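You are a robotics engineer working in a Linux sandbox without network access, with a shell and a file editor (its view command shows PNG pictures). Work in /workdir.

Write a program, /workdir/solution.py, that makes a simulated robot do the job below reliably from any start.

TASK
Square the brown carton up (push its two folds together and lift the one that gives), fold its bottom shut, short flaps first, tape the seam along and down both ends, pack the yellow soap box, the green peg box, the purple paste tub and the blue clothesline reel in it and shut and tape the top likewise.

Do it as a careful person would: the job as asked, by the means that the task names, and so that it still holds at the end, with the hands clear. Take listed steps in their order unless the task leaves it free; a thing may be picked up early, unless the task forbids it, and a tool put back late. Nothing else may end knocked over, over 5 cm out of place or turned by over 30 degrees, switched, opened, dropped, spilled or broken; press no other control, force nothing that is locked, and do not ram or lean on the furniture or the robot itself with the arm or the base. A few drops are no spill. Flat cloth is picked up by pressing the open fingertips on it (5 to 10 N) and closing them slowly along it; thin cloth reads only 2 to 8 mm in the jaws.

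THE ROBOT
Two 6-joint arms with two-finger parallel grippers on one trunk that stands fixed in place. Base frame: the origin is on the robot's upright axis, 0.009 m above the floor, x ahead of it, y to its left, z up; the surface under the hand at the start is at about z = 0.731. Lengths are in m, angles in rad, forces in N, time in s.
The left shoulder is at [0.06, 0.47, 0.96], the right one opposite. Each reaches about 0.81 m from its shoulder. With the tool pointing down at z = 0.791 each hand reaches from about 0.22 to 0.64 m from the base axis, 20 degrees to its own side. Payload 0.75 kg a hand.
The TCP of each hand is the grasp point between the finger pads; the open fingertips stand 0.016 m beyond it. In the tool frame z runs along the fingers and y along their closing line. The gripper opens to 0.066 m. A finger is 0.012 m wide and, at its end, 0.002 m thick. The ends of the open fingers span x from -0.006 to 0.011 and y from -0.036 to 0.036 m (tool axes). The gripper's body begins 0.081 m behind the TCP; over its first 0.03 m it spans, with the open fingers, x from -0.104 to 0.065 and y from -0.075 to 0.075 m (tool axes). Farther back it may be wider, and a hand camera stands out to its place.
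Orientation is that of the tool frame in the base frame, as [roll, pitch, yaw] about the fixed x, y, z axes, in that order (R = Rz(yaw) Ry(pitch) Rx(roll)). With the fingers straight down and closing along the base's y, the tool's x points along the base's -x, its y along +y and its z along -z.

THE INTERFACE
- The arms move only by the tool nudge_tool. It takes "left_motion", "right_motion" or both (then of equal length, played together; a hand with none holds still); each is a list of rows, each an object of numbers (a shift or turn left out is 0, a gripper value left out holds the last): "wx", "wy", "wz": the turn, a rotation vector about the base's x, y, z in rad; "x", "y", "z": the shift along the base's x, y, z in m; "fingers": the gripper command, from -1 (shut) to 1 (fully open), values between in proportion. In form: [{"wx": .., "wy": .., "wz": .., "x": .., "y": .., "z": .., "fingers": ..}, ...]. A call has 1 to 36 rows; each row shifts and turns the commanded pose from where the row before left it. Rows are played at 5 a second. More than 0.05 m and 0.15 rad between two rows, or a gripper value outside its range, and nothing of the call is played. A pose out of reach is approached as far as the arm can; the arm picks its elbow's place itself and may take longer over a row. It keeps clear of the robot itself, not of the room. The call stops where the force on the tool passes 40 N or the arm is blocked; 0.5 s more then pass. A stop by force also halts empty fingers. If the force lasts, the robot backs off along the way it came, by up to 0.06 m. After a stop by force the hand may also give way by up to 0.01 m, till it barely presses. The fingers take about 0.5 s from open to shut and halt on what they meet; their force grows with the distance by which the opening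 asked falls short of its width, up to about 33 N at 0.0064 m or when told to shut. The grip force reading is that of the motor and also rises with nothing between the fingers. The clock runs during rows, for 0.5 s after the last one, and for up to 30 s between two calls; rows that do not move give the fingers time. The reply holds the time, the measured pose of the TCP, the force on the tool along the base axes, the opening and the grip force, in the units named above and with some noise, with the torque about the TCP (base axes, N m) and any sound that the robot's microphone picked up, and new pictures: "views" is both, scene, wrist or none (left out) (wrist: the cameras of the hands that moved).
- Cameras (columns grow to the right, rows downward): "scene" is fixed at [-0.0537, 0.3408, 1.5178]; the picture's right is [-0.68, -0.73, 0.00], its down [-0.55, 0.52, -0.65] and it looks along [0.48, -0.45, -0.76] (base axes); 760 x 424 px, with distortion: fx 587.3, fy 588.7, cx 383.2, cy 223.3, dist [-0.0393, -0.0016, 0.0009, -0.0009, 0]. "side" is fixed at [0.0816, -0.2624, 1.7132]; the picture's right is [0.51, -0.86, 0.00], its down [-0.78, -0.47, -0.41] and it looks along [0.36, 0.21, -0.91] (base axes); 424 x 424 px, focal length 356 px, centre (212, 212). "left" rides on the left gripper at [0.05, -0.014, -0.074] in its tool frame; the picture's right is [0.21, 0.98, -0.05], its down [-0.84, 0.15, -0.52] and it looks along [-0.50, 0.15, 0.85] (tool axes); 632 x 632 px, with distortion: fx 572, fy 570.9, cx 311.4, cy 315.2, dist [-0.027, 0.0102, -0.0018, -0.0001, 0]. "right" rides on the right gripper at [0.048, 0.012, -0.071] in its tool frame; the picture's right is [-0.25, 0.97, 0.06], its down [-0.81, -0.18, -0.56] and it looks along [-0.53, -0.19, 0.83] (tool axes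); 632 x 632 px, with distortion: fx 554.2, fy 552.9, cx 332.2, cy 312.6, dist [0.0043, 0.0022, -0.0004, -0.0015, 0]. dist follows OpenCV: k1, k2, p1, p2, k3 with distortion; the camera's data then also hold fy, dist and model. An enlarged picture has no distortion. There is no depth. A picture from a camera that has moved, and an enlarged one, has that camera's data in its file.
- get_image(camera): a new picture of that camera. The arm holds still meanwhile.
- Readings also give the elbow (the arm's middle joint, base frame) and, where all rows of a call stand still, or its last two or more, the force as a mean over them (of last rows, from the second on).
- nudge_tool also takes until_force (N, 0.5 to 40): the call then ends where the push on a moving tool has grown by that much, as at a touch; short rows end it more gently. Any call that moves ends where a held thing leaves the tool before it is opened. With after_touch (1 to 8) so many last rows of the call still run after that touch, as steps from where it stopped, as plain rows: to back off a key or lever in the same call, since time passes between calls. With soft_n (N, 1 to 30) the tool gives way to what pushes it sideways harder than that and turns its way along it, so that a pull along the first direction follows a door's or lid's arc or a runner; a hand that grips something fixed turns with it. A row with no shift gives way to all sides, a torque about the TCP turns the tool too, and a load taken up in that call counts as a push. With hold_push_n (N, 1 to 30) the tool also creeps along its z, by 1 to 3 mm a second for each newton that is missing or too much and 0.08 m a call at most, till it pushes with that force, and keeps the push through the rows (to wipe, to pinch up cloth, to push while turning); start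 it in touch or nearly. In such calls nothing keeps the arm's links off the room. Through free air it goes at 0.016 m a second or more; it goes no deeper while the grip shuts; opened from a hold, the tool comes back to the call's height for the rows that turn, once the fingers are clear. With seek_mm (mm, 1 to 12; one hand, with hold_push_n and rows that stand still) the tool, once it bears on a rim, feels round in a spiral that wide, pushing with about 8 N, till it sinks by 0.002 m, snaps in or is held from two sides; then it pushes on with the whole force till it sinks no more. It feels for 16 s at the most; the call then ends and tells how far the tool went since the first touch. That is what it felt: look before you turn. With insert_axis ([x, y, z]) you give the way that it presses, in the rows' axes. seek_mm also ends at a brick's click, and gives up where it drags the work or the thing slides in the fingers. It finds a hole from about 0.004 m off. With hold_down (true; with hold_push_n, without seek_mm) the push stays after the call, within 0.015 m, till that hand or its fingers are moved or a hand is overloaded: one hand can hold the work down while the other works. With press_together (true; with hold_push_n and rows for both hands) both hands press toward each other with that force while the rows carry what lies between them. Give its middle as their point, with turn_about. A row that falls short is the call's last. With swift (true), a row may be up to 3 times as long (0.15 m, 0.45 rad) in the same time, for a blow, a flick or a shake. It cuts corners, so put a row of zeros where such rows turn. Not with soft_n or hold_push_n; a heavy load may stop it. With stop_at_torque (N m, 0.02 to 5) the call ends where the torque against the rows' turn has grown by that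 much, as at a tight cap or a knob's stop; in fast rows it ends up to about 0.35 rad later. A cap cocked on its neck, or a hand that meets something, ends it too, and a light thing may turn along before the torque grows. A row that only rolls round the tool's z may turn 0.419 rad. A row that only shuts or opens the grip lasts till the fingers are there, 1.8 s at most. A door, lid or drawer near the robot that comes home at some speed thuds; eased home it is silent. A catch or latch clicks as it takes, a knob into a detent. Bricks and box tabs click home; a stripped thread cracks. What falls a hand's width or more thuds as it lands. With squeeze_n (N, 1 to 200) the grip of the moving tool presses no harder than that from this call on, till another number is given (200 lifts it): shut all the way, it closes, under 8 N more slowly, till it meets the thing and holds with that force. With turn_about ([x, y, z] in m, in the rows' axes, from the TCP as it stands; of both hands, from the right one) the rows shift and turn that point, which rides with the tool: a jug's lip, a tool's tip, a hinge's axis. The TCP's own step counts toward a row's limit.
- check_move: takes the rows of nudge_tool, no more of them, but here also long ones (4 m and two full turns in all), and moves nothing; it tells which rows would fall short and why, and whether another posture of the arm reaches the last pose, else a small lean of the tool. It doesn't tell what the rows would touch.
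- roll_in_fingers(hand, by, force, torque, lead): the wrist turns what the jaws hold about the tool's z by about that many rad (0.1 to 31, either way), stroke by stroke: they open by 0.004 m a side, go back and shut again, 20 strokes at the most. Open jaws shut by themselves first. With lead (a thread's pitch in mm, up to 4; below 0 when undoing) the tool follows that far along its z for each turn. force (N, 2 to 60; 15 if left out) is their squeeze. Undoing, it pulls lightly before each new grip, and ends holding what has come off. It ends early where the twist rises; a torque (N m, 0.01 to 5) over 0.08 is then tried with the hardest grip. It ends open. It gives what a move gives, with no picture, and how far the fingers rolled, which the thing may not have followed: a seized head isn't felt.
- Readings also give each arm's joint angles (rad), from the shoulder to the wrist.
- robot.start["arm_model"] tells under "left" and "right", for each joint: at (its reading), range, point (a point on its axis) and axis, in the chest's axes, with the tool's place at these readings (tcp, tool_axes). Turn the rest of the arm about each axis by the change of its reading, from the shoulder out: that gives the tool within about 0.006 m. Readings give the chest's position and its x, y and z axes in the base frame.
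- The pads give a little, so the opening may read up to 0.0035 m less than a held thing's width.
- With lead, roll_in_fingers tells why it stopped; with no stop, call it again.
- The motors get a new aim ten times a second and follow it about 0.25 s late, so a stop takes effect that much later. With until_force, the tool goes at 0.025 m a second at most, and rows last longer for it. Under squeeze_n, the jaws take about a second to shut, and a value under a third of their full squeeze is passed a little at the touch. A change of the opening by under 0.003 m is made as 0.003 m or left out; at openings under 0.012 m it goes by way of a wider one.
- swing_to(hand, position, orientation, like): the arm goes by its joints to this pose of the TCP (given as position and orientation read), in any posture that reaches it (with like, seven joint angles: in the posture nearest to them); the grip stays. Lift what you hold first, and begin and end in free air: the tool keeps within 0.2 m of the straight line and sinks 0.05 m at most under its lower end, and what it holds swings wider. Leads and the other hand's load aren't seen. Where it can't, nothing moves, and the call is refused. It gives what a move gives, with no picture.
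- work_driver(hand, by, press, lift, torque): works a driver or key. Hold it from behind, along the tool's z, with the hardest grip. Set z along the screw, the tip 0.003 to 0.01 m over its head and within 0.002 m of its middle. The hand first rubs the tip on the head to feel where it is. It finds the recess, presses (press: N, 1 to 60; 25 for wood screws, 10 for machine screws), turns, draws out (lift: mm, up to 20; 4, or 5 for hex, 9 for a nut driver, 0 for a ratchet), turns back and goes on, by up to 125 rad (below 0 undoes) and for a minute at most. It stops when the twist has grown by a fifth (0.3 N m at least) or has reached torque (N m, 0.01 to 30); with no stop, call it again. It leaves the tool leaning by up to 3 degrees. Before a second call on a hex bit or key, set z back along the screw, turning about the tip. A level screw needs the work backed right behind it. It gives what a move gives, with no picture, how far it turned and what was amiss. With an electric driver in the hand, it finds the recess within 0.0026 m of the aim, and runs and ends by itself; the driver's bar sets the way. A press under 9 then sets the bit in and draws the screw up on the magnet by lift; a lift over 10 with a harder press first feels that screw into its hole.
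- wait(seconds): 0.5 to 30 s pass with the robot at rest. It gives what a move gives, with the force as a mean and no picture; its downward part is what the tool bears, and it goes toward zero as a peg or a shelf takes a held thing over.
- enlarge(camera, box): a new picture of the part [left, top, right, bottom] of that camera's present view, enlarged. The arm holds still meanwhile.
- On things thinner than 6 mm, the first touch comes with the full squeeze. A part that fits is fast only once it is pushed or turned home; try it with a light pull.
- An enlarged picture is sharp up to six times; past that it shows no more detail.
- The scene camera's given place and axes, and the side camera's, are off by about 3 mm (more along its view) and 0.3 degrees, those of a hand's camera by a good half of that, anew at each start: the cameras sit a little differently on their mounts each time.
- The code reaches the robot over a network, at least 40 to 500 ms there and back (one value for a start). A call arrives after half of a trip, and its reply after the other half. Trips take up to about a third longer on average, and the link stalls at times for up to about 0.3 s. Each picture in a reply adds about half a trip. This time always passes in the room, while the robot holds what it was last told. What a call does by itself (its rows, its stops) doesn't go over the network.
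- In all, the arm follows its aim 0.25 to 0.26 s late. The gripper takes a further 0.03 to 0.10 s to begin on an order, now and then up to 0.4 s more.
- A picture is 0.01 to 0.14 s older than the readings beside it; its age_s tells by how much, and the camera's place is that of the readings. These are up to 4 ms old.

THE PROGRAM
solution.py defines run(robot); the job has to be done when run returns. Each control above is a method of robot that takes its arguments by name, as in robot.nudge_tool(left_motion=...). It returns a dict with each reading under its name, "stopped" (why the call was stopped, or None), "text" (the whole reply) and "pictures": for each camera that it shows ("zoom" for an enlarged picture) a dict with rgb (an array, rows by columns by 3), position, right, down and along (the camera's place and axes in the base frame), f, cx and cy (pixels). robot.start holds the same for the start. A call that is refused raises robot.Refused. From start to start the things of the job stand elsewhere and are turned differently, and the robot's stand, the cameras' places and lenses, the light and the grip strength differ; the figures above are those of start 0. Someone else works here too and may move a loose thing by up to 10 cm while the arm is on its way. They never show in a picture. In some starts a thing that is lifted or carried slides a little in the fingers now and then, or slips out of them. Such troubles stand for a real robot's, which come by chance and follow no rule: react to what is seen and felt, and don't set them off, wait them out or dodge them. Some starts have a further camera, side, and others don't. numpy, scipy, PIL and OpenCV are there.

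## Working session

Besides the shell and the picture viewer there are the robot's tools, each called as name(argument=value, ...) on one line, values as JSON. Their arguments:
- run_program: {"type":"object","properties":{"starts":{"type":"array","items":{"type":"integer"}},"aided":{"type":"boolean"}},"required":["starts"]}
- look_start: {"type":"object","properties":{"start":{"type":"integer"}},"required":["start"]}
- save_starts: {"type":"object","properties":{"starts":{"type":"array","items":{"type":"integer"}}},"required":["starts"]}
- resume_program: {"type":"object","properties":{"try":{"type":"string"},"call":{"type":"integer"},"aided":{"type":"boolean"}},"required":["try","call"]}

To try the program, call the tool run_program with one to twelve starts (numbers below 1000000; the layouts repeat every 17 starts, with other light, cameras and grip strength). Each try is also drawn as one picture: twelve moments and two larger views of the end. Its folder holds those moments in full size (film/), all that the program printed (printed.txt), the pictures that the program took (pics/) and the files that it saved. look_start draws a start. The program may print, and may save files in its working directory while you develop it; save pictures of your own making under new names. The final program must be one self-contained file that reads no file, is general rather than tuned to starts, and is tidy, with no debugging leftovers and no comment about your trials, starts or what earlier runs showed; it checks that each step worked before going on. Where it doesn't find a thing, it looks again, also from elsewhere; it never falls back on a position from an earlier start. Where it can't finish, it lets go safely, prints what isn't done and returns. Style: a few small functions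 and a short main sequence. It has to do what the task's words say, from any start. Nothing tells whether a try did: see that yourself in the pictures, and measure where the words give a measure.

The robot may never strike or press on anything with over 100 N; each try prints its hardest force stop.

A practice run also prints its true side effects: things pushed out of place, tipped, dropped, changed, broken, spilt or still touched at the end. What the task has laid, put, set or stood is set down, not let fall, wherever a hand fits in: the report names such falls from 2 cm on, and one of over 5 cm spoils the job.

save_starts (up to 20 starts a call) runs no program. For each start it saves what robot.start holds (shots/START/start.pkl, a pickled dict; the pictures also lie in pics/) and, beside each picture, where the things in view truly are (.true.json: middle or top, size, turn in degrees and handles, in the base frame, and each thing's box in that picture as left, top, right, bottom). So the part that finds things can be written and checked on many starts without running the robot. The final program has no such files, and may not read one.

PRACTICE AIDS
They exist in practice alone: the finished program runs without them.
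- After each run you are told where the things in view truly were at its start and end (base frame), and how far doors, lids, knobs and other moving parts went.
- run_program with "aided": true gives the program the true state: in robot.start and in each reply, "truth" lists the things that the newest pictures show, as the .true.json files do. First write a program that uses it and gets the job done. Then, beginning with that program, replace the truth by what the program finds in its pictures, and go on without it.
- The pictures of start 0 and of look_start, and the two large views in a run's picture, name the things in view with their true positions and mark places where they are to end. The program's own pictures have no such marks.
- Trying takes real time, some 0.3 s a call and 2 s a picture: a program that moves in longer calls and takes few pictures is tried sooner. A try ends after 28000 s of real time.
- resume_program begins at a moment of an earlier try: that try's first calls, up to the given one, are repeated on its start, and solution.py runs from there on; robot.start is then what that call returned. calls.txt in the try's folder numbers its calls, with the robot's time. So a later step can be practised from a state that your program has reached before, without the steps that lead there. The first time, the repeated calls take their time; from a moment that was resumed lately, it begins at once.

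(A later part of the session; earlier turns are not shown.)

run_program(starts=[136,137,138,139,140,141,142,143,144,145,146,147])

```text
start 136: the program ran to its end; ended at 1833 s after 915 calls; force stops 1, the hardest at 43 N; side effects: none; picture: runs/137_start136/film.png
truly, at the start (base frame, m): brown carton middle [0.299, -0.134, 0.732], turned -88.0 degrees; yellow soap box middle [0.591, 0.132, 0.758], turned -82.0 degrees; brown carton inside top [0.255, -0.135, 0.819], turned -88.0 degrees; green peg box middle [0.493, 0.149, 0.76], turned -43.0 degrees; purple paste tub middle [0.4, 0.078, 0.762], turned 71.0 degrees; blue clothesline reel middle [0.38, 0.152, 0.761], turned 101.0 degrees; brown carton front top flap middle [0.393, -0.132, 0.732], turned to 0.0 degrees (shut 90.0, open 0.0); brown carton back top flap middle [0.398, -0.301, 0.742], turned to 0.0 degrees (shut 90.0, open 0.0); brown carton left top flap middle [0.388, -0.097, 0.739], turned to 0.0 degrees (shut 90.0, open 0.0); brown carton back wall middle [0.304, -0.304, 0.742], turned to 178.0 degrees (shut 90.0, open 0.0); brown carton left wall middle [0.299, -0.099, 0.739], turned to 2.0 degrees (shut 90.0, open 0.0); brown carton front bottom flap middle [0.206, -0.137, 0.732], turned to 0.0 degrees (shut 90.0, open 0.0); brown carton left bottom flap middle [0.209, -0.102, 0.739], turned to 0.0 degrees (shut 90.0, open 0.0); brown carton back bottom flap middle [0.21, -0.307, 0.742], turned to 0.0 degrees (shut 90.0, open 0.0); goods board middle [0.486, 0.122, 0.736], turned 100.0 degrees; carton leaflet middle [0.676, -0.295, 0.863], turned -95.0 degrees
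truly, at the end (base frame, m): brown carton middle [0.475, -0.159, 0.783], turned -66.0 degrees; yellow soap box middle [0.328, -0.156, 0.754], turned 118.0 degrees; brown carton inside top [0.396, -0.194, 0.738], turned -66.0 degrees; green peg box middle [0.409, -0.127, 0.756], turned -67.0 degrees; purple paste tub middle [0.44, -0.193, 0.756], turned -55.0 degrees; blue clothesline reel middle [0.358, -0.223, 0.755], turned -166.0 degrees; red tape gun middle [0.368, -0.567, 0.76], turned 54.0 degrees; brown carton left wall middle [0.347, -0.083, 0.783], turned to 89.4 degrees (shut 90.0, open 0.0); brown carton right top flap middle [0.427, -0.267, 0.829], turned to 90.4 degrees (shut 90.0, open 0.0); brown carton left top flap middle [0.365, -0.122, 0.83], turned to 90.0 degrees (shut 90.0, open 0.0); brown carton right wall middle [0.445, -0.306, 0.783], turned to 89.4 degrees (shut 90.0, open 0.0); brown carton back top flap middle [0.356, -0.213, 0.834], turned to 90.2 degrees (shut 90.0, open 0.0); brown carton back wall middle [0.317, -0.23, 0.783], turned to 90.6 degrees (shut 90.0, open 0.0); goods board middle [0.486, 0.122, 0.736], turned 100.0 degrees; brown carton left bottom flap middle [0.365, -0.122, 0.736], turned to 89.7 degrees (shut 90.0, open 0.0); brown carton right bottom flap middle [0.427, -0.267, 0.736], turned to 89.7 degrees (shut 90.0, open 0.0)
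truly, parts that move: brown carton front top flap turns from 90 (shut) to 0 (open) degrees: 0 at the start, -0.6 to 90.3 on the way, 90.2 at the end; brown carton back top flap turns from 90 (shut) to 0 (open) degrees: 0 at the start, 0 to 90.3 on the way, 90.2 at the end; brown carton left top flap turns from 90 (shut) to 0 (open) degrees: 0 at the start, 0 to 102 on the way, 90 at the end; brown carton back wall turns from 90 (shut) to 0 (open) degrees: 178 at the start, 45.9 to 178 on the way, 90.6 at the end; brown carton left wall turns from 90 (shut) to 0 (open) degrees: 2 at the start, 2 to 134.1 on the way, 89.4 at the end; brown carton front bottom flap turns from 90 (shut) to 0 (open) degrees: 0 at the start, 0 to 90.3 on the way, 90 at the end; brown carton left bottom flap turns from 90 (shut) to 0 (open) degrees: 0 at the start, 0 to 101.2 on the way, 89.7 at the end; brown carton back bottom flap turns from 90 (shut) to 0 (open) degrees: 0 at the start, -9.8 to 90.3 on the way, 90 at the end

start 137: the program ran to its end; ended at 1843 s after 608 calls; force stops 0; side effects: none; picture: runs/137_start137/film.png
truly, at the start (base frame, m): brown carton middle [0.456, -0.069, 0.745], turned -94.0 degrees; yellow soap box middle [0.467, 0.218, 0.772], turned -117.0 degrees; brown carton inside top [0.412, -0.065, 0.832], turned -94.0 degrees; green peg box middle [0.539, 0.202, 0.774], turned 79.0 degrees; purple paste tub middle [0.64, 0.15, 0.775], turned 51.0 degrees; blue clothesline reel middle [0.657, 0.239, 0.774], turned 52.0 degrees; goods board middle [0.554, 0.219, 0.749], turned -96.0 degrees; brown carton left bottom flap middle [0.369, -0.027, 0.752], turned to 0.0 degrees (shut 90.0, open 0.0); brown carton front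 bottom flap middle [0.363, -0.062, 0.745], turned to 0.0 degrees (shut 90.0, open 0.0); brown carton back bottom flap middle [0.35, -0.231, 0.755], turned to 0.0 degrees (shut 90.0, open 0.0); brown carton left wall middle [0.459, -0.034, 0.752], turned to 2.0 degrees (shut 90.0, open 0.0); brown carton right bottom flap middle [0.351, -0.267, 0.748], turned to -0.0 degrees (shut 90.0, open 0.0); brown carton back wall middle [0.444, -0.238, 0.755], turned to 178.0 degrees (shut 90.0, open 0.0); brown carton left top flap middle [0.548, -0.04, 0.752], turned to 0.0 degrees (shut 90.0, open 0.0); brown carton right wall middle [0.441, -0.273, 0.748], turned to 2.0 degrees (shut 90.0, open 0.0); brown carton front top flap middle [0.55, -0.076, 0.745], turned to 0.0 degrees (shut 90.0, open 0.0)
truly, at the end (base frame, m): brown carton middle [0.255, -0.263, 0.875], turned -76.0 degrees; yellow soap box middle [0.467, 0.218, 0.772], turned -117.0 degrees; brown carton inside top [0.338, -0.243, 0.922], turned -76.0 degrees; green peg box middle [0.539, 0.202, 0.774], turned 79.0 degrees; purple paste tub middle [0.64, 0.15, 0.775], turned 51.0 degrees; blue clothesline reel middle [0.657, 0.239, 0.774], turned 52.0 degrees; brown carton left bottom flap middle [0.319, -0.17, 0.924], turned to 90.0 degrees (shut 90.0, open 0.0); brown carton front bottom flap middle [0.296, -0.253, 0.927], turned to 89.9 degrees (shut 90.0, open 0.0); brown carton left wall middle [0.311, -0.127, 0.877], turned to 87.8 degrees (shut 90.0, open 0.0); brown carton back bottom flap middle [0.382, -0.238, 0.929], turned to 90.3 degrees (shut 90.0, open 0.0); brown carton front top flap middle [0.259, -0.263, 0.781], turned to 1.4 degrees (shut 90.0, open 0.0); brown carton left top flap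 middle [0.314, -0.128, 0.787], turned to 1.0 degrees (shut 90.0, open 0.0); brown carton right bottom flap middle [0.359, -0.322, 0.922], turned to 93.4 degrees (shut 90.0, open 0.0); brown carton back wall middle [0.425, -0.228, 0.88], turned to 92.2 degrees (shut 90.0, open 0.0); brown carton right wall middle [0.37, -0.364, 0.878], turned to 87.8 degrees (shut 90.0, open 0.0); brown carton back top flap middle [0.428, -0.228, 0.786], turned to 0.3 degrees (shut 90.0, open 0.0)
truly, parts that move: brown carton left bottom flap turns from 90 (shut) to 0 (open) degrees: 0 at the start, 0 to 102.8 on the way, 90 at the end; brown carton front bottom flap turns from 90 (shut) to 0 (open) degrees: 0 at the start, 0 to 90 on the way, 89.9 at the end; brown carton back bottom flap turns from 90 (shut) to 0 (open) degrees: 0 at the start, -10.3 to 90.3 on the way, 90.3 at the end; brown carton left wall turns from 90 (shut) to 0 (open) degrees: 2 at the start, 2 to 135 on the way, 87.8 at the end; brown carton right bottom flap turns from 90 (shut) to 0 (open) degrees: -0 at the start, -0 to 153 on the way, 93.4 at the end; brown carton back wall turns from 90 (shut) to 0 (open) degrees: 178 at the start, 45 to 178 on the way, 92.2 at the end; brown carton left top flap turns from 90 (shut) to 0 (open) degrees: 0 at the start, 0 to 5.7 on the way, 1 at the end; brown carton right wall turns from 90 (shut) to 0 (open) degrees: 2 at the start, 2 to 135 on the way, 87.8 at the end
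Stopped because the gun is not to be seen. Not done: taping the bottom; turning the carton upright; packing the soap box; packing the peg box; packing the paste tub; packing the clothesline reel; folding the top shut; taping the top

start 138: the program ran to its end; ended at 1604 s after 874 calls; force stops 0; side effects: none; picture: runs/137_start138/film.png
truly, at the start (base frame, m): brown carton middle [0.428, -0.156, 0.75], turned -88.0 degrees; yellow soap box middle [0.361, 0.157, 0.778], turned 102.0 degrees; brown carton inside top [0.384, -0.157, 0.837], turned -88.0 degrees; green peg box middle [0.445, 0.143, 0.78], turned -70.0 degrees; purple paste tub middle [0.524, 0.208, 0.782], turned -58.0 degrees; blue clothesline reel middle [0.53, 0.122, 0.78], turned -150.0 degrees; brown carton left bottom flap middle [0.337, -0.124, 0.757], turned to 0.0 degrees (shut 90.0, open 0.0); brown carton front bottom flap middle [0.334, -0.159, 0.75], turned to 0.0 degrees (shut 90.0, open 0.0); brown carton left wall middle [0.427, -0.121, 0.757], turned to 2.0 degrees (shut 90.0, open 0.0); brown carton back bottom flap middle [0.341, -0.329, 0.76], turned to 0.0 degrees (shut 90.0, open 0.0); brown carton left top flap middle [0.517, -0.117, 0.757], turned to 0.0 degrees (shut 90.0, open 0.0); brown carton back wall middle [0.435, -0.326, 0.76], turned to 178.0 degrees (shut 90.0, open 0.0); brown carton front top flap middle [0.522, -0.152, 0.75], turned to 0.0 degrees (shut 90.0, open 0.0); brown carton right bottom flap middle [0.346, -0.364, 0.753], turned to -0.0 degrees (shut 90.0, open 0.0); brown carton right wall middle [0.436, -0.361, 0.753], turned to 2.0 degrees (shut 90.0, open 0.0); brown carton back top flap middle [0.528, -0.322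, 0.76], turned to 0.0 degrees (shut 90.0, open 0.0)
truly, at the end (base frame, m): brown carton middle [0.478, -0.201, 0.801], turned -72.0 degrees; yellow soap box middle [0.332, -0.182, 0.772], turned -69.0 degrees; green peg box middle [0.415, -0.164, 0.774], turned 105.0 degrees; purple paste tub middle [0.45, -0.233, 0.775], turned -135.0 degrees; blue clothesline reel middle [0.351, -0.26, 0.772], turned -153.0 degrees; red tape gun middle [0.488, -0.587, 0.777], turned -40.0 degrees; brown carton right wall middle [0.435, -0.347, 0.801], turned to 87.8 degrees (shut 90.0, open 0.0); brown carton left wall middle [0.359, -0.115, 0.801], turned to 87.8 degrees (shut 90.0, open 0.0); brown carton right top flap middle [0.42, -0.306, 0.843], turned to 95.6 degrees (shut 90.0, open 0.0); brown carton left top flap middle [0.374, -0.156, 0.848], turned to 90.0 degrees (shut 90.0, open 0.0); brown carton back top flap middle [0.356, -0.247, 0.851], turned to 90.2 degrees (shut 90.0, open 0.0); brown carton back wall middle [0.315, -0.261, 0.801], turned to 92.2 degrees (shut 90.0, open 0.0); goods board middle [0.456, 0.161, 0.755], turned -80.0 degrees; brown carton right bottom flap middle [0.42, -0.306, 0.754], turned to 89.7 degrees (shut 90.0, open 0.0); brown carton left bottom flap middle [0.374, -0.156, 0.754], turned to 89.7 degrees (shut 90.0, open 0.0); brown carton back bottom flap middle [0.356, -0.247, 0.75], turned to 90.0 degrees (shut 90.0, open 0.0)
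truly, parts that move: brown carton left bottom flap turns from 90 (shut) to 0 (open) degrees: 0 at the start, 0 to 102.3 on the way, 89.7 at the end; brown carton front bottom flap turns from 90 (shut) to 0 (open) degrees: 0 at the start, 0 to 90.3 on the way, 90 at the end; brown carton left wall turns from 90 (shut) to 0 (open) degrees: 2 at the start, 2 to 134.9 on the way, 87.8 at the end; brown carton back bottom flap turns from 90 (shut) to 0 (open) degrees: 0 at the start, -12.7 to 90.3 on the way, 90 at the end; brown carton left top flap turns from 90 (shut) to 0 (open) degrees: 0 at the start, 0 to 102.4 on the way, 90 at the end; brown carton back wall turns from 90 (shut) to 0 (open) degrees: 178 at the start, 45.1 to 178 on the way, 92.2 at the end; brown carton front top flap turns from 90 (shut) to 0 (open) degrees: 0 at the start, 0 to 90.3 on the way, 90.3 at the end; brown carton right bottom flap turns from 90 (shut) to 0 (open) degrees: -0 at the start, -0 to 155.6 on the way, 89.7 at the end

start 139: the program ran to its end; ended at 2328 s after 1252 calls; force stops 0; side effects: none; picture: runs/137_start139/film.png
truly, at the start (base frame, m): brown carton middle [0.41, -0.124, 0.737], turned -92.0 degrees; yellow soap box middle [0.619, 0.153, 0.765], turned -93.0 degrees; brown carton inside top [0.365, -0.122, 0.823], turned -92.0 degrees; green peg box middle [0.537, 0.202, 0.767], turned -78.0 degrees; purple paste tub middle [0.446, 0.25, 0.766], turned -120.0 degrees; blue clothesline reel middle [0.455, 0.144, 0.764], turned -168.0 degrees; brown carton left bottom flap middle [0.321, -0.085, 0.744], turned to 0.0 degrees (shut 90.0, open 0.0); brown carton front bottom flap middle [0.316, -0.12, 0.737], turned to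 0.0 degrees (shut 90.0, open 0.0); brown carton left wall middle [0.411, -0.089, 0.744], turned to 2.0 degrees (shut 90.0, open 0.0); brown carton back bottom flap middle [0.31, -0.29, 0.746], turned to 0.0 degrees (shut 90.0, open 0.0); goods board middle [0.535, 0.187, 0.741], turned 83.0 degrees; brown carton back wall middle [0.403, -0.294, 0.746], turned to 178.0 degrees (shut 90.0, open 0.0); brown carton left top flap middle [0.501, -0.092, 0.744], turned to 0.0 degrees (shut 90.0, open 0.0); brown carton front top flap middle [0.504, -0.128, 0.737], turned to 0.0 degrees (shut 90.0, open 0.0); brown carton back top flap middle [0.497, -0.297, 0.746], turned to 0.0 degrees (shut 90.0, open 0.0); brown carton right top flap middle [0.492, -0.332, 0.74], turned to -0.0 degrees (shut 90.0, open 0.0)
truly, at the end (base frame, m): brown carton middle [0.501, -0.189, 0.787], turned -73.0 degrees; yellow soap box middle [0.355, -0.168, 0.76], turned 109.0 degrees; brown carton inside top [0.418, -0.214, 0.743], turned -73.0 degrees; green peg box middle [0.445, -0.145, 0.77], turned 106.0 degrees; purple paste tub middle [0.468, -0.22, 0.76], turned 167.0 degrees; blue clothesline reel middle [0.376, -0.244, 0.758], turned 110.0 degrees; red tape gun middle [0.486, -0.519, 0.764], turned 48.0 degrees; brown carton right top flap middle [0.44, -0.293, 0.833], turned to 91.5 degrees (shut 90.0, open 0.0); brown carton right wall middle [0.453, -0.334, 0.787], turned to 87.8 degrees (shut 90.0, open 0.0); brown carton left wall middle [0.383, -0.1, 0.787], turned to 87.8 degrees (shut 90.0, open 0.0); brown carton left top flap middle [0.397, -0.141, 0.834], turned to 90.0 degrees (shut 90.0, open 0.0); brown carton back top flap middle [0.378, -0.232, 0.838], turned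 to 90.2 degrees (shut 90.0, open 0.0); brown carton back wall middle [0.336, -0.245, 0.787], turned to 92.2 degrees (shut 90.0, open 0.0); brown carton right bottom flap middle [0.44, -0.293, 0.74], turned to 89.7 degrees (shut 90.0, open 0.0); goods board middle [0.535, 0.187, 0.741], turned 83.0 degrees; brown carton left bottom flap middle [0.397, -0.141, 0.74], turned to 89.7 degrees (shut 90.0, open 0.0)
truly, parts that move: brown carton left bottom flap turns from 90 (shut) to 0 (open) degrees: 0 at the start, 0 to 102.7 on the way, 89.7 at the end; brown carton front bottom flap turns from 90 (shut) to 0 (open) degrees: 0 at the start, 0 to 90.3 on the way, 90 at the end; brown carton left wall turns from 90 (shut) to 0 (open) degrees: 2 at the start, 2 to 134.6 on the way, 87.8 at the end; brown carton back bottom flap turns from 90 (shut) to 0 (open) degrees: 0 at the start, -9.3 to 90.3 on the way, 90 at the end; brown carton back wall turns from 90 (shut) to 0 (open) degrees: 178 at the start, 45.4 to 178 on the way, 92.2 at the end; brown carton left top flap turns from 90 (shut) to 0 (open) degrees: 0 at the start, 0 to 100.4 on the way, 90 at the end; brown carton front top flap turns from 90 (shut) to 0 (open) degrees: 0 at the start, -1.1 to 90.3 on the way, 90.2 at the end; brown carton back top flap turns from 90 (shut) to 0 (open) degrees: 0 at the start, -0.5 to 90.3 on the way, 90.2 at the end

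start 140: the program ran to its end; ended at 1713 s after 914 calls; force stops 0; side effects: none; picture: runs/137_start140/film.png
truly, at the start (base frame, m): brown carton middle [0.425, -0.099, 0.738], turned -49.0 degrees; yellow soap box middle [0.351, 0.234, 0.766], turned 105.0 degrees; brown carton inside top [0.391, -0.128, 0.825], turned -49.0 degrees; green peg box middle [0.462, 0.274, 0.768], turned -63.0 degrees; purple paste tub middle [0.319, 0.146, 0.768], turned 121.0 degrees; blue clothesline reel middle [0.262, 0.195, 0.767], turned 159.0 degrees; brown carton left bottom flap middle [0.334, -0.131, 0.745], turned to 0.0 degrees (shut 90.0, open 0.0); brown carton left wall middle [0.402, -0.072, 0.745], turned to 2.0 degrees (shut 90.0, open 0.0); brown carton front bottom flap middle [0.354, -0.16, 0.738], turned to 0.0 degrees (shut 90.0, open 0.0); brown carton left top flap middle [0.47, -0.014, 0.745], turned to 0.0 degrees (shut 90.0, open 0.0); goods board middle [0.37, 0.233, 0.742], turned 131.0 degrees; brown carton front top flap middle [0.496, -0.038, 0.738], turned to 0.0 degrees (shut 90.0, open 0.0); brown carton back bottom flap middle [0.464, -0.289, 0.748], turned to 0.0 degrees (shut 90.0, open 0.0); brown carton back wall middle [0.536, -0.228, 0.748], turned to 178.0 degrees (shut 90.0, open 0.0); brown carton back top flap middle [0.607, -0.166, 0.748], turned to 0.0 degrees (shut 90.0, open 0.0); carton leaflet middle [0.723, 0.054, 0.869], turned -50.0 degrees
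truly, at the end (base frame, m): brown carton middle [0.485, -0.164, 0.789], turned -70.0 degrees; yellow soap box middle [0.337, -0.147, 0.761], turned -67.0 degrees; green peg box middle [0.419, -0.12, 0.763], turned 109.0 degrees; purple paste tub middle [0.451, -0.19, 0.759], turned 44.0 degrees; blue clothesline reel middle [0.367, -0.223, 0.761], turned 94.0 degrees; goods board middle [0.37, 0.233, 0.742], turned 131.0 degrees; brown carton left wall middle [0.363, -0.081, 0.789], turned to 88.1 degrees (shut 90.0, open 0.0); brown carton right top flap middle [0.43, -0.27, 0.834], turned to 92.8 degrees (shut 90.0, open 0.0); brown carton right wall middle [0.445, -0.311, 0.789], turned to 88.1 degrees (shut 90.0, open 0.0); brown carton left top flap middle [0.379, -0.121, 0.836], turned to 89.9 degrees (shut 90.0, open 0.0); brown carton back top flap middle [0.364, -0.213, 0.839], turned to 90.2 degrees (shut 90.0, open 0.0); brown carton back wall middle [0.324, -0.228, 0.789], turned to 91.9 degrees (shut 90.0, open 0.0); brown carton right bottom flap middle [0.43, -0.27, 0.742], turned to 89.7 degrees (shut 90.0, open 0.0); brown carton left bottom flap middle [0.379, -0.121, 0.742], turned to 89.7 degrees (shut 90.0, open 0.0); brown carton front top flap middle [0.445, -0.179, 0.839], turned to 90.2 degrees (shut 90.0, open 0.0); brown carton back bottom flap middle [0.364, -0.213, 0.738], turned to 90.0 degrees (shut 90.0, open 0.0)
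truly, parts that move: brown carton left bottom flap turns from 90 (shut) to 0 (open) degrees: 0 at the start, 0 to 100 on the way, 89.7 at the end; brown carton left wall turns from 90 (shut) to 0 (open) degrees: 2 at the start, 2 to 135 on the way, 88.1 at the end; brown carton front bottom flap turns from 90 (shut) to 0 (open) degrees: 0 at the start, -0.2 to 90.3 on the way, 90 at the end; brown carton left top flap turns from 90 (shut) to 0 (open) degrees: 0 at the start, 0 to 90 on the way, 89.9 at the end; brown carton front top flap turns from 90 (shut) to 0 (open) degrees: 0 at the start, -1.4 to 90.3 on the way, 90.2 at the end; brown carton back bottom flap turns from 90 (shut) to 0 (open) degrees: 0 at the start, -9.7 to 90.3 on the way, 90 at the end; brown carton back wall turns from 90 (shut) to 0 (open) degrees: 178 at the start, 45 to 178 on the way, 91.9 at the end; brown carton back top flap turns from 90 (shut) to 0 (open) degrees: 0 at the start, -1.2 to 90.3 on the way, 90.2 at the end

start 141: the program ran to its end; ended at 1681 s after 879 calls; force stops 0; side effects: none; picture: runs/137_start141/film.png
truly, at the start (base frame, m): brown carton middle [0.429, -0.085, 0.744], turned -92.0 degrees; yellow soap box middle [0.455, 0.213, 0.772], turned 85.0 degrees; brown carton inside top [0.385, -0.084, 0.831], turned -92.0 degrees; green peg box middle [0.558, 0.206, 0.774], turned -37.0 degrees; purple paste tub middle [0.629, 0.265, 0.774], turned 51.0 degrees; blue clothesline reel middle [0.656, 0.163, 0.774], turned 21.0 degrees; brown carton left bottom flap middle [0.341, -0.047, 0.751], turned to 0.0 degrees (shut 90.0, open 0.0); brown carton front bottom flap middle [0.336, -0.082, 0.744], turned to 0.0 degrees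 (shut 90.0, open 0.0); brown carton left wall middle [0.431, -0.05, 0.751], turned to 2.0 degrees (shut 90.0, open 0.0); brown carton back bottom flap middle [0.329, -0.252, 0.754], turned to 0.0 degrees (shut 90.0, open 0.0); brown carton back wall middle [0.423, -0.255, 0.754], turned to 178.0 degrees (shut 90.0, open 0.0); brown carton right bottom flap middle [0.332, -0.287, 0.747], turned to -0.0 degrees (shut 90.0, open 0.0); brown carton left top flap middle [0.52, -0.054, 0.751], turned to 0.0 degrees (shut 90.0, open 0.0); brown carton front top flap middle [0.523, -0.089, 0.744], turned to 0.0 degrees (shut 90.0, open 0.0); brown carton right wall middle [0.422, -0.291, 0.747], turned to 2.0 degrees (shut 90.0, open 0.0); goods board middle [0.553, 0.207, 0.749], turned -85.0 degrees
truly, at the end (base frame, m): brown carton middle [0.475, -0.195, 0.795], turned -73.0 degrees; yellow soap box middle [0.329, -0.173, 0.766], turned 109.0 degrees; brown carton inside top [0.392, -0.221, 0.75], turned -73.0 degrees; green peg box middle [0.411, -0.15, 0.768], turned -76.0 degrees; purple paste tub middle [0.446, -0.217, 0.765], turned 43.0 degrees; blue clothesline reel middle [0.349, -0.246, 0.766], turned 171.0 degrees; brown carton left wall middle [0.356, -0.105, 0.795], turned to 89.1 degrees (shut 90.0, open 0.0); brown carton left top flap middle [0.37, -0.146, 0.842], turned to 90.0 degrees (shut 90.0, open 0.0); red tape gun middle [0.468, -0.5, 0.771], turned -27.0 degrees; brown carton left bottom flap middle [0.37, -0.146, 0.748], turned to 89.7 degrees (shut 90.0, open 0.0); brown carton right wall middle [0.429, -0.338, 0.795], turned to 89.1 degrees (shut 90.0, open 0.0); brown carton right top flap middle [0.416, -0.297, 0.839], turned to 93.9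 degrees (shut 90.0, open 0.0); goods board middle [0.553, 0.207, 0.749], turned -85.0 degrees; brown carton back top flap middle [0.351, -0.236, 0.845], turned to 90.2 degrees (shut 90.0, open 0.0); brown carton front top flap middle [0.434, -0.208, 0.845], turned to 90.3 degrees (shut 90.0, open 0.0); brown carton back wall middle [0.31, -0.249, 0.795], turned to 90.9 degrees (shut 90.0, open 0.0)
truly, parts that move: brown carton left bottom flap turns from 90 (shut) to 0 (open) degrees: 0 at the start, 0 to 102.7 on the way, 89.7 at the end; brown carton front bottom flap turns from 90 (shut) to 0 (open) degrees: 0 at the start, 0 to 90.3 on the way, 90 at the end; brown carton left wall turns from 90 (shut) to 0 (open) degrees: 2 at the start, 2 to 134.2 on the way, 89.1 at the end; brown carton back bottom flap turns from 90 (shut) to 0 (open) degrees: 0 at the start, -11.9 to 90.3 on the way, 90 at the end; brown carton back wall turns from 90 (shut) to 0 (open) degrees: 178 at the start, 45.8 to 178 on the way, 90.9 at the end; brown carton right bottom flap turns from 90 (shut) to 0 (open) degrees: -0 at the start, -0 to 155.5 on the way, 89.7 at the end; brown carton left top flap turns from 90 (shut) to 0 (open) degrees: 0 at the start, 0 to 102 on the way, 90 at the end; brown carton front top flap turns from 90 (shut) to 0 (open) degrees: 0 at the start, -0.3 to 90.3 on the way, 90.3 at the end

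start 142: the program ran to its end; ended at 1923 s after 964 calls; force stops 0; side effects: none; picture: runs/137_start142/film.png
truly, at the start (base frame, m): brown carton middle [0.413, 0.004, 0.74], turned -94.0 degrees; yellow soap box middle [0.679, 0.199, 0.767], turned 80.0 degrees; brown carton inside top [0.368, 0.007, 0.827], turned -94.0 degrees; green peg box middle [0.605, 0.246, 0.769], turned -109.0 degrees; purple paste tub middle [0.51, 0.189, 0.768], turned 122.0 degrees; blue clothesline reel middle [0.516, 0.293, 0.769], turned -163.0 degrees; brown carton front bottom flap middle [0.319, 0.01, 0.74], turned to -0.1 degrees (shut 90.0, open 0.0); brown carton left bottom flap middle [0.326, 0.045, 0.747], turned to 0.1 degrees (shut 90.0, open 0.0); brown carton left wall middle [0.415, 0.039, 0.747], turned to 2.0 degrees (shut 90.0, open 0.0); brown carton back bottom flap middle [0.307, -0.159, 0.75], turned to 0.1 degrees (shut 90.0, open 0.0); brown carton back wall middle [0.401, -0.166, 0.75], turned to 178.0 degrees (shut 90.0, open 0.0); brown carton right bottom flap middle [0.308, -0.194, 0.743], turned to -0.1 degrees (shut 90.0, open 0.0); brown carton left top flap middle [0.505, 0.032, 0.747], turned to 0.1 degrees (shut 90.0, open 0.0); brown carton front top flap middle [0.506, -0.003, 0.74], turned to -0.1 degrees (shut 90.0, open 0.0); brown carton right wall middle [0.398, -0.201, 0.743], turned to 2.0 degrees (shut 90.0, open 0.0); brown carton back top flap middle [0.494, -0.172, 0.75], turned to 0.1 degrees (shut 90.0, open 0.0)
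truly, at the end (base frame, m): brown carton middle [0.502, -0.174, 0.791], turned -70.0 degrees; yellow soap box middle [0.358, -0.162, 0.762], turned 112.0 degrees; brown carton inside top [0.421, -0.203, 0.746], turned -70.0 degrees; green peg box middle [0.439, -0.139, 0.764], turned 107.0 degrees; purple paste tub middle [0.475, -0.205, 0.762], turned 77.0 degrees; blue clothesline reel middle [0.382, -0.232, 0.763], turned -142.0 degrees; red tape gun middle [0.382, -0.511, 0.767], turned -34.0 degrees; brown carton right wall middle [0.462, -0.32, 0.791], turned to 87.9 degrees (shut 90.0, open 0.0); brown carton left wall middle [0.381, -0.091, 0.791], turned to 87.9 degrees (shut 90.0, open 0.0); brown carton right top flap middle [0.447, -0.28, 0.834], turned to 95.3 degrees (shut 90.0, open 0.0); brown carton left top flap middle [0.397, -0.131, 0.838], turned to 90.0 degrees (shut 90.0, open 0.0); brown carton back top flap middle [0.382, -0.223, 0.841], turned to 90.2 degrees (shut 90.0, open 0.0); brown carton back wall middle [0.341, -0.238, 0.791], turned to 92.1 degrees (shut 90.0, open 0.0); brown carton right bottom flap middle [0.447, -0.28, 0.744], turned to 89.7 degrees (shut 90.0, open 0.0); brown carton left bottom flap middle [0.397, -0.131, 0.744], turned to 89.7 degrees (shut 90.0, open 0.0); brown carton back bottom flap middle [0.382, -0.223, 0.74], turned to 90.0 degrees (shut 90.0, open 0.0)
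truly, parts that move: brown carton front bottom flap turns from 90 (shut) to 0 (open) degrees: -0.1 at the start, -0.1 to 90.3 on the way, 90 at the end; brown carton left bottom flap turns from 90 (shut) to 0 (open) degrees: 0.1 at the start, 0.1 to 102.6 on the way, 89.7 at the end; brown carton left wall turns from 90 (shut) to 0 (open) degrees: 2 at the start, 2 to 135 on the way, 87.9 at the end; brown carton back bottom flap turns from 90 (shut) to 0 (open) degrees: 0.1 at the start, -12.4 to 90.3 on the way, 90 at the end; brown carton back wall turns from 90 (shut) to 0 (open) degrees: 178 at the start, 45 to 178 on the way, 92.1 at the end; brown carton right bottom flap turns from 90 (shut) to 0 (open) degrees: -0.1 at the start, -0.1 to 155.6 on the way, 89.7 at the end; brown carton left top flap turns from 90 (shut) to 0 (open) degrees: 0.1 at the start, 0.1 to 99.8 on the way, 90 at the end; brown carton front top flap turns from 90 (shut) to 0 (open) degrees: -0.1 at the start, -0.3 to 90.3 on the way, 90.3 at the end

start 143: the program ran to its end; ended at 1715 s after 883 calls; force stops 0; side effects: none; picture: runs/137_start143/film.png
truly, at the start (base frame, m): brown carton middle [0.445, -0.163, 0.751], turned -79.0 degrees; yellow soap box middle [0.453, 0.132, 0.78], turned 92.0 degrees; brown carton inside top [0.401, -0.172, 0.838], turned -79.0 degrees; green peg box middle [0.56, 0.113, 0.782], turned -79.0 degrees; purple paste tub middle [0.648, 0.16, 0.782], turned 83.0 degrees; blue clothesline reel middle [0.649, 0.081, 0.781], turned 25.0 degrees; brown carton left bottom flap middle [0.35, -0.146, 0.758], turned to 0.0 degrees (shut 90.0, open 0.0); brown carton front bottom flap middle [0.353, -0.181, 0.751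], turned to 0.0 degrees (shut 90.0, open 0.0); brown carton left wall middle [0.438, -0.129, 0.758], turned to 2.0 degrees (shut 90.0, open 0.0); brown carton back bottom flap middle [0.385, -0.348, 0.761], turned to 0.0 degrees (shut 90.0, open 0.0); brown carton left top flap middle [0.527, -0.112, 0.758], turned to 0.0 degrees (shut 90.0, open 0.0); brown carton back wall middle [0.477, -0.33, 0.761], turned to 178.0 degrees (shut 90.0, open 0.0); brown carton right bottom flap middle [0.395, -0.381, 0.754], turned to -0.0 degrees (shut 90.0, open 0.0); brown carton front top flap middle [0.537, -0.145, 0.751], turned to 0.0 degrees (shut 90.0, open 0.0); brown carton back top flap middle [0.569, -0.312, 0.761], turned to 0.0 degrees (shut 90.0, open 0.0)
truly, at the end (base frame, m): brown carton middle [0.473, -0.209, 0.802], turned -73.0 degrees; yellow soap box middle [0.327, -0.186, 0.774], turned 109.0 degrees; green peg box middle [0.414, -0.162, 0.776], turned 107.0 degrees; blue clothesline reel middle [0.35, -0.261, 0.773], turned -31.0 degrees; red tape gun middle [0.517, -0.588, 0.778], turned 39.0 degrees; brown carton right wall middle [0.425, -0.353, 0.802], turned to 88.7 degrees (shut 90.0, open 0.0); brown carton left wall middle [0.355, -0.119, 0.802], turned to 88.7 degrees (shut 90.0, open 0.0); brown carton right top flap middle [0.412, -0.312, 0.847], turned to 92.1 degrees (shut 90.0, open 0.0); brown carton left top flap middle [0.368, -0.16, 0.849], turned to 90.0 degrees (shut 90.0, open 0.0); brown carton right bottom flap middle [0.412, -0.312, 0.755], turned to 89.7 degrees (shut 90.0, open 0.0); brown carton back wall middle [0.307, -0.263, 0.802], turned to 91.3 degrees (shut 90.0, open 0.0); brown carton back top flap middle [0.349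, -0.25, 0.852], turned to 90.2 degrees (shut 90.0, open 0.0); brown carton left bottom flap middle [0.368, -0.16, 0.755], turned to 89.7 degrees (shut 90.0, open 0.0); brown carton back bottom flap middle [0.349, -0.25, 0.751], turned to 90.0 degrees (shut 90.0, open 0.0); brown carton front top flap middle [0.431, -0.222, 0.852], turned to 90.3 degrees (shut 90.0, open 0.0); goods board middle [0.555, 0.128, 0.756], turned -91.0 degrees
truly, parts that move: brown carton left bottom flap turns from 90 (shut) to 0 (open) degrees: 0 at the start, 0 to 102.4 on the way, 89.7 at the end; brown carton front bottom flap turns from 90 (shut) to 0 (open) degrees: 0 at the start, 0 to 90.3 on the way, 90 at the end; brown carton left wall turns from 90 (shut) to 0 (open) degrees: 2 at the start, 2 to 135 on the way, 88.7 at the end; brown carton back bottom flap turns from 90 (shut) to 0 (open) degrees: 0 at the start, -12.4 to 90.3 on the way, 90 at the end; brown carton left top flap turns from 90 (shut) to 0 (open) degrees: 0 at the start, 0 to 101 on the way, 90 at the end; brown carton back wall turns from 90 (shut) to 0 (open) degrees: 178 at the start, 45 to 178 on the way, 91.3 at the end; brown carton right bottom flap turns from 90 (shut) to 0 (open) degrees: -0 at the start, -0 to 154.1 on the way, 89.7 at the end; brown carton front top flap turns from 90 (shut) to 0 (open) degrees: 0 at the start, 0 to 90.3 on the way, 90.3 at the end

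start 144: the program ran to its end; ended at 1605 s after 894 calls; force stops 1, the hardest at 43 N; side effects: none; picture: runs/137_start144/film.png
truly, at the start (base frame, m): brown carton middle [0.357, -0.05, 0.742], turned -83.0 degrees; yellow soap box middle [0.432, 0.212, 0.769], turned 99.0 degrees; brown carton inside top [0.313, -0.055, 0.829], turned -83.0 degrees; green peg box middle [0.508, 0.22, 0.771], turned -67.0 degrees; purple paste tub middle [0.354, 0.178, 0.771], turned 96.0 degrees; blue clothesline reel middle [0.348, 0.305, 0.77], turned 179.0 degrees; brown carton left bottom flap middle [0.264, -0.026, 0.749], turned to 0.0 degrees (shut 90.0, open 0.0); brown carton front bottom flap middle [0.264, -0.061, 0.742], turned to 0.0 degrees (shut 90.0, open 0.0); brown carton left wall middle [0.353, -0.015, 0.749], turned to 2.0 degrees (shut 90.0, open 0.0); brown carton back bottom flap middle [0.284, -0.23, 0.752], turned to 0.0 degrees (shut 90.0, open 0.0); goods board middle [0.438, 0.227, 0.746], turned 84.0 degrees; brown carton back wall middle [0.377, -0.218, 0.752], turned to 178.0 degrees (shut 90.0, open 0.0); brown carton left top flap middle [0.442, -0.004, 0.749], turned to 0.0 degrees (shut 90.0, open 0.0); brown carton front top flap middle [0.45, -0.039, 0.742], turned to 0.0 degrees (shut 90.0, open 0.0); brown carton back top flap middle [0.47, -0.207, 0.752], turned to 0.0 degrees (shut 90.0, open 0.0)
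truly, at the end (base frame, m): brown carton middle [0.477, -0.202, 0.793], turned -76.0 degrees; yellow soap box middle [0.33, -0.172, 0.765], turned 107.0 degrees; green peg box middle [0.414, -0.156, 0.767], turned 101.0 degrees; purple paste tub middle [0.445, -0.228, 0.765], turned 130.0 degrees; blue clothesline reel middle [0.343, -0.25, 0.764], turned 136.0 degrees; brown carton left wall middle [0.365, -0.106, 0.793], turned to 87.9 degrees (shut 90.0, open 0.0); red tape gun middle [0.45, -0.504, 0.77], turned 24.0 degrees; brown carton right top flap middle [0.41, -0.302, 0.837], turned to 94.0 degrees (shut 90.0, open 0.0); brown carton right wall middle [0.422, -0.343, 0.793], turned to 87.9 degrees (shut 90.0, open 0.0); goods board middle [0.438, 0.227, 0.746], turned 84.0 degrees; brown carton left top flap middle [0.376, -0.148, 0.84], turned to 90.0 degrees (shut 90.0, open 0.0); brown carton back top flap middle [0.352, -0.238, 0.843], turned to 90.2 degrees (shut 90.0, open 0.0); brown carton left bottom flap middle [0.376, -0.148, 0.746], turned to 89.7 degrees (shut 90.0, open 0.0); brown carton back wall middle [0.31, -0.248, 0.793], turned to 92.1 degrees (shut 90.0, open 0.0); brown carton right bottom flap middle [0.41, -0.302, 0.746], turned to 89.7 degrees (shut 90.0, open 0.0); brown carton front top flap middle [0.435, -0.212, 0.843], turned to 90.3 degrees (shut 90.0, open 0.0)
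truly, parts that move: brown carton left bottom flap turns from 90 (shut) to 0 (open) degrees: 0 at the start, 0 to 102.9 on the way, 89.7 at the end; brown carton front bottom flap turns from 90 (shut) to 0 (open) degrees: 0 at the start, -0.2 to 90.3 on the way, 90 at the end; brown carton left wall turns from 90 (shut) to 0 (open) degrees: 2 at the start, 2 to 134.7 on the way, 87.9 at the end; brown carton back bottom flap turns from 90 (shut) to 0 (open) degrees: 0 at the start, -11.7 to 90.3 on the way, 90 at the end; brown carton back wall turns from 90 (shut) to 0 (open) degrees: 178 at the start, 45.3 to 178 on the way, 92.1 at the end; brown carton left top flap turns from 90 (shut) to 0 (open) degrees: 0 at the start, -0.1 to 102.2 on the way, 90 at the end; brown carton front top flap turns from 90 (shut) to 0 (open) degrees: 0 at the start, -0.8 to 90.3 on the way, 90.3 at the end; brown carton back top flap turns from 90 (shut) to 0 (open) degrees: 0 at the start, -0.9 to 90.3 on the way, 90.2 at the end

start 145: the program ran to its end; ended at 1854 s after 894 calls; force stops 0; side effects: none; picture: runs/137_start145/film.png
truly, at the start (base frame, m): brown carton middle [0.383, -0.171, 0.741], turned -106.0 degrees; yellow soap box middle [0.514, 0.088, 0.767], turned 103.0 degrees; brown carton inside top [0.34, -0.158, 0.828], turned -106.0 degrees; green peg box middle [0.41, 0.095, 0.769], turned 127.0 degrees; purple paste tub middle [0.335, 0.171, 0.769], turned 105.0 degrees; blue clothesline reel middle [0.337, 0.067, 0.77], turned 125.0 degrees; brown carton back wall middle [0.336, -0.334, 0.751], turned to 178.0 degrees (shut 90.0, open 0.0); brown carton back top flap middle [0.427, -0.36, 0.751], turned to 0.0 degrees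 (shut 90.0, open 0.0); brown carton left wall middle [0.392, -0.137, 0.748], turned to 2.0 degrees (shut 90.0, open 0.0); brown carton front top flap middle [0.473, -0.196, 0.741], turned to 0.0 degrees (shut 90.0, open 0.0); brown carton back bottom flap middle [0.246, -0.308, 0.751], turned to 0.0 degrees (shut 90.0, open 0.0); goods board middle [0.414, 0.088, 0.745], turned 82.0 degrees; brown carton left top flap middle [0.479, -0.161, 0.748], turned to 0.0 degrees (shut 90.0, open 0.0); brown carton front bottom flap middle [0.293, -0.145, 0.741], turned to 0.0 degrees (shut 90.0, open 0.0); brown carton left bottom flap middle [0.306, -0.112, 0.748], turned to 0.0 degrees (shut 90.0, open 0.0); carton leaflet middle [0.665, -0.288, 0.872], turned -97.0 degrees
truly, at the end (base frame, m): brown carton middle [0.476, -0.185, 0.792], turned -72.0 degrees; yellow soap box middle [0.329, -0.167, 0.762], turned -70.0 degrees; green peg box middle [0.409, -0.146, 0.764], turned 104.0 degrees; purple paste tub middle [0.45, -0.213, 0.763], turned -57.0 degrees; blue clothesline reel middle [0.353, -0.241, 0.764], turned 166.0 degrees; red tape gun middle [0.311, -0.549, 0.768], turned -59.0 degrees; brown carton right top flap middle [0.417, -0.29, 0.835], turned to 94.8 degrees (shut 90.0, open 0.0); brown carton right wall middle [0.431, -0.331, 0.792], turned to 88.2 degrees (shut 90.0, open 0.0); goods board middle [0.414, 0.088, 0.745], turned 82.0 degrees; brown carton left wall middle [0.356, -0.099, 0.792], turned to 88.2 degrees (shut 90.0, open 0.0); brown carton left top flap middle [0.371, -0.139, 0.838], turned to 89.9 degrees (shut 90.0, open 0.0); brown carton back top flap middle [0.353, -0.23, 0.842], turned to 90.2 degrees (shut 90.0, open 0.0);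 brown carton back wall middle [0.312, -0.244, 0.791], turned to 91.8 degrees (shut 90.0, open 0.0); brown carton right bottom flap middle [0.417, -0.29, 0.745], turned to 89.7 degrees (shut 90.0, open 0.0); brown carton left bottom flap middle [0.371, -0.139, 0.745], turned to 89.7 degrees (shut 90.0, open 0.0); brown carton front top flap middle [0.435, -0.199, 0.842], turned to 90.2 degrees (shut 90.0, open 0.0)
truly, parts that move: brown carton back wall turns from 90 (shut) to 0 (open) degrees: 178 at the start, 45.9 to 178 on the way, 91.8 at the end; brown carton back top flap turns from 90 (shut) to 0 (open) degrees: 0 at the start, -1.5 to 90.3 on the way, 90.2 at the end; brown carton left wall turns from 90 (shut) to 0 (open) degrees: 2 at the start, 2 to 134.1 on the way, 88.2 at the end; brown carton front top flap turns from 90 (shut) to 0 (open) degrees: 0 at the start, 0 to 90.3 on the way, 90.2 at the end; brown carton back bottom flap turns from 90 (shut) to 0 (open) degrees: 0 at the start, -12.5 to 90.3 on the way, 90 at the end; brown carton left top flap turns from 90 (shut) to 0 (open) degrees: 0 at the start, -0.2 to 101.7 on the way, 89.9 at the end; brown carton front bottom flap turns from 90 (shut) to 0 (open) degrees: 0 at the start, 0 to 90.3 on the way, 90 at the end; brown carton left bottom flap turns from 90 (shut) to 0 (open) degrees: 0 at the start, 0 to 101.3 on the way, 89.7 at the end

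start 146: the program ran to its end; ended at 1638 s after 895 calls; force stops 0; side effects: none; picture: runs/137_start146/film.png
truly, at the start (base frame, m): brown carton middle [0.373, -0.131, 0.745], turned -88.0 degrees; yellow soap box middle [0.299, 0.107, 0.773], turned 97.0 degrees; brown carton inside top [0.329, -0.133, 0.832], turned -88.0 degrees; green peg box middle [0.377, 0.131, 0.775], turned 104.0 degrees; purple paste tub middle [0.476, 0.108, 0.773], turned -38.0 degrees; blue clothesline reel middle [0.441, 0.171, 0.773], turned 173.0 degrees; brown carton left wall middle [0.372, -0.096, 0.752], turned to 2.0 degrees (shut 90.0, open 0.0); brown carton left bottom flap middle [0.282, -0.1, 0.752], turned to 0.0 degrees (shut 90.0, open 0.0); brown carton front bottom flap middle [0.28, -0.135, 0.745], turned to 0.0 degrees (shut 90.0, open 0.0); brown carton left top flap middle [0.462, -0.092, 0.752], turned to 0.0 degrees (shut 90.0, open 0.0); brown carton front top flap middle [0.467, -0.127, 0.745], turned to 0.0 degrees (shut 90.0, open 0.0); goods board middle [0.392, 0.115, 0.749], turned -82.0 degrees; brown carton back wall middle [0.381, -0.301, 0.755], turned to 178.0 degrees (shut 90.0, open 0.0); brown carton back bottom flap middle [0.287, -0.305, 0.755], turned to 0.0 degrees (shut 90.0, open 0.0); brown carton right bottom flap middle [0.292, -0.34, 0.748], turned to -0.0 degrees (shut 90.0, open 0.0); brown carton right wall middle [0.382, -0.336, 0.748], turned to 2.0 degrees (shut 90.0, open 0.0)
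truly, at the end (base frame, m): brown carton middle [0.487, -0.178, 0.796], turned -67.0 degrees; yellow soap box middle [0.343, -0.175, 0.768], turned 116.0 degrees; green peg box middle [0.423, -0.145, 0.77], turned -70.0 degrees; purple paste tub middle [0.457, -0.213, 0.767], turned -20.0 degrees; blue clothesline reel middle [0.374, -0.246, 0.766], turned 158.0 degrees; goods board middle [0.392, 0.115, 0.749], turned -82.0 degrees; red tape gun middle [0.442, -0.604, 0.772], turned 25.0 degrees; brown carton right top flap middle [0.438, -0.288, 0.84], turned to 93.9 degrees (shut 90.0, open 0.0); brown carton left wall middle [0.36, -0.103, 0.796], turned to 87.7 degrees (shut 90.0, open 0.0); brown carton right wall middle [0.456, -0.327, 0.796], turned to 87.7 degrees (shut 90.0, open 0.0); brown carton left top flap middle [0.379, -0.142, 0.843], turned to 90.0 degrees (shut 90.0, open 0.0); brown carton back top flap middle [0.369, -0.235, 0.846], turned to 90.2 degrees (shut 90.0, open 0.0); brown carton back wall middle [0.33, -0.252, 0.796], turned to 92.3 degrees (shut 90.0, open 0.0); brown carton right bottom flap middle [0.438, -0.288, 0.749], turned to 89.7 degrees (shut 90.0, open 0.0); brown carton left bottom flap middle [0.379, -0.142, 0.749], turned to 89.7 degrees (shut 90.0, open 0.0); brown carton front top flap middle [0.447, -0.195, 0.846], turned to 90.2 degrees (shut 90.0, open 0.0)
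truly, parts that move: brown carton left wall turns from 90 (shut) to 0 (open) degrees: 2 at the start, 2 to 134.1 on the way, 87.7 at the end; brown carton left bottom flap turns from 90 (shut) to 0 (open) degrees: 0 at the start, 0 to 102.9 on the way, 89.7 at the end; brown carton front bottom flap turns from 90 (shut) to 0 (open) degrees: 0 at the start, 0 to 90.3 on the way, 90 at the end; brown carton left top flap turns from 90 (shut) to 0 (open) degrees: 0 at the start, 0 to 98.9 on the way, 90 at the end; brown carton front top flap turns from 90 (shut) to 0 (open) degrees: 0 at the start, -0.6 to 90.3 on the way, 90.2 at the end; brown carton back wall turns from 90 (shut) to 0 (open) degrees: 178 at the start, 45.9 to 178 on the way, 92.3 at the end; brown carton back bottom flap turns from 90 (shut) to 0 (open) degrees: 0 at the start, -11.3 to 90.3 on the way, 90 at the end; brown carton right bottom flap turns from 90 (shut) to 0 (open) degrees: -0 at the start, -0 to 154.6 on the way, 89.7 at the end

start 147: the program ran to its end; ended at 1818 s after 940 calls; force stops 1, the hardest at 41 N; side effects: none; picture: runs/137_start147/film.png
truly, at the start (base frame, m): brown carton middle [0.413, -0.245, 0.739], turned -103.0 degrees; yellow soap box middle [0.559, -0.01, 0.767], turned -66.0 degrees; brown carton inside top [0.369, -0.235, 0.826], turned -103.0 degrees; green peg box middle [0.476, -0.008, 0.769], turned 117.0 degrees; purple paste tub middle [0.393, -0.045, 0.769], turned 87.0 degrees; blue clothesline reel middle [0.398, 0.056, 0.767], turned 97.0 degrees; goods board middle [0.476, -0.012, 0.744], turned 80.0 degrees; brown carton back wall middle [0.375, -0.411, 0.749], turned to 178.0 degrees (shut 90.0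, open 0.0); brown carton back bottom flap middle [0.284, -0.39, 0.749], turned to 0.0 degrees (shut 90.0, open 0.0); brown carton front bottom flap middle [0.321, -0.224, 0.739], turned to 0.0 degrees (shut 90.0, open 0.0); brown carton back top flap middle [0.467, -0.431, 0.749], turned to 0.0 degrees (shut 90.0, open 0.0); brown carton left wall middle [0.42, -0.21, 0.746], turned to 2.0 degrees (shut 90.0, open 0.0); brown carton left bottom flap middle [0.333, -0.191, 0.746], turned to 0.0 degrees (shut 90.0, open 0.0); brown carton front top flap middle [0.504, -0.265, 0.739], turned to 0.0 degrees (shut 90.0, open 0.0); brown carton left top flap middle [0.508, -0.23, 0.746], turned to 0.0 degrees (shut 90.0, open 0.0)
truly, at the end (base frame, m): brown carton middle [0.424, -0.251, 0.79], turned -81.0 degrees; yellow soap box middle [0.279, -0.211, 0.762], turned -81.0 degrees; brown carton inside top [0.338, -0.264, 0.745], turned -81.0 degrees; green peg box middle [0.368, -0.203, 0.764], turned 94.0 degrees; purple paste tub middle [0.379, -0.281, 0.762], turned -18.0 degrees; blue clothesline reel middle [0.296, -0.29, 0.76], turned 118.0 degrees; brown carton right top flap middle [0.349, -0.345, 0.832], turned to 95.1 degrees (shut 90.0, open 0.0); brown carton right wall middle [0.357, -0.387, 0.79], turned to 88.0 degrees (shut 90.0, open 0.0); brown carton back top flap middle [0.296, -0.276, 0.84], turned to 90.2 degrees (shut 90.0, open 0.0); brown carton back wall middle [0.253, -0.282, 0.789], turned to 92.0 degrees (shut 90.0, open 0.0); brown carton front top flap middle [0.381, -0.257, 0.84], turned to 90.3 degrees (shut 90.0, open 0.0); brown carton right bottom flap middle [0.349, -0.345, 0.743], turned to 89.7 degrees (shut 90.0, open 0.0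); brown carton left wall middle [0.32, -0.146, 0.79], turned to 88.0 degrees (shut 90.0, open 0.0); red tape gun middle [0.438, -0.678, 0.766], turned -51.0 degrees; brown carton left top flap middle [0.328, -0.189, 0.836], turned to 90.0 degrees (shut 90.0, open 0.0); brown carton back bottom flap middle [0.296, -0.276, 0.739], turned to 90.0 degrees (shut 90.0, open 0.0)
truly, parts that move: brown carton back wall turns from 90 (shut) to 0 (open) degrees: 178 at the start, 45 to 178 on the way, 92 at the end; brown carton back bottom flap turns from 90 (shut) to 0 (open) degrees: 0 at the start, -12 to 90.3 on the way, 90 at the end; brown carton front bottom flap turns from 90 (shut) to 0 (open) degrees: 0 at the start, 0 to 90.3 on the way, 90 at the end; brown carton back top flap turns from 90 (shut) to 0 (open) degrees: 0 at the start, -1.5 to 90.3 on the way, 90.2 at the end; brown carton left wall turns from 90 (shut) to 0 (open) degrees: 2 at the start, 2 to 135 on the way, 88 at the end; brown carton left bottom flap turns from 90 (shut) to 0 (open) degrees: 0 at the start, 0 to 102.6 on the way, 89.7 at the end; brown carton front top flap turns from 90 (shut) to 0 (open) degrees: 0 at the start, -1 to 90.3 on the way, 90.3 at the end; brown carton left top flap turns from 90 (shut) to 0 (open) degrees: 0 at the start, 0 to 102.7 on the way, 90 at the end
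```

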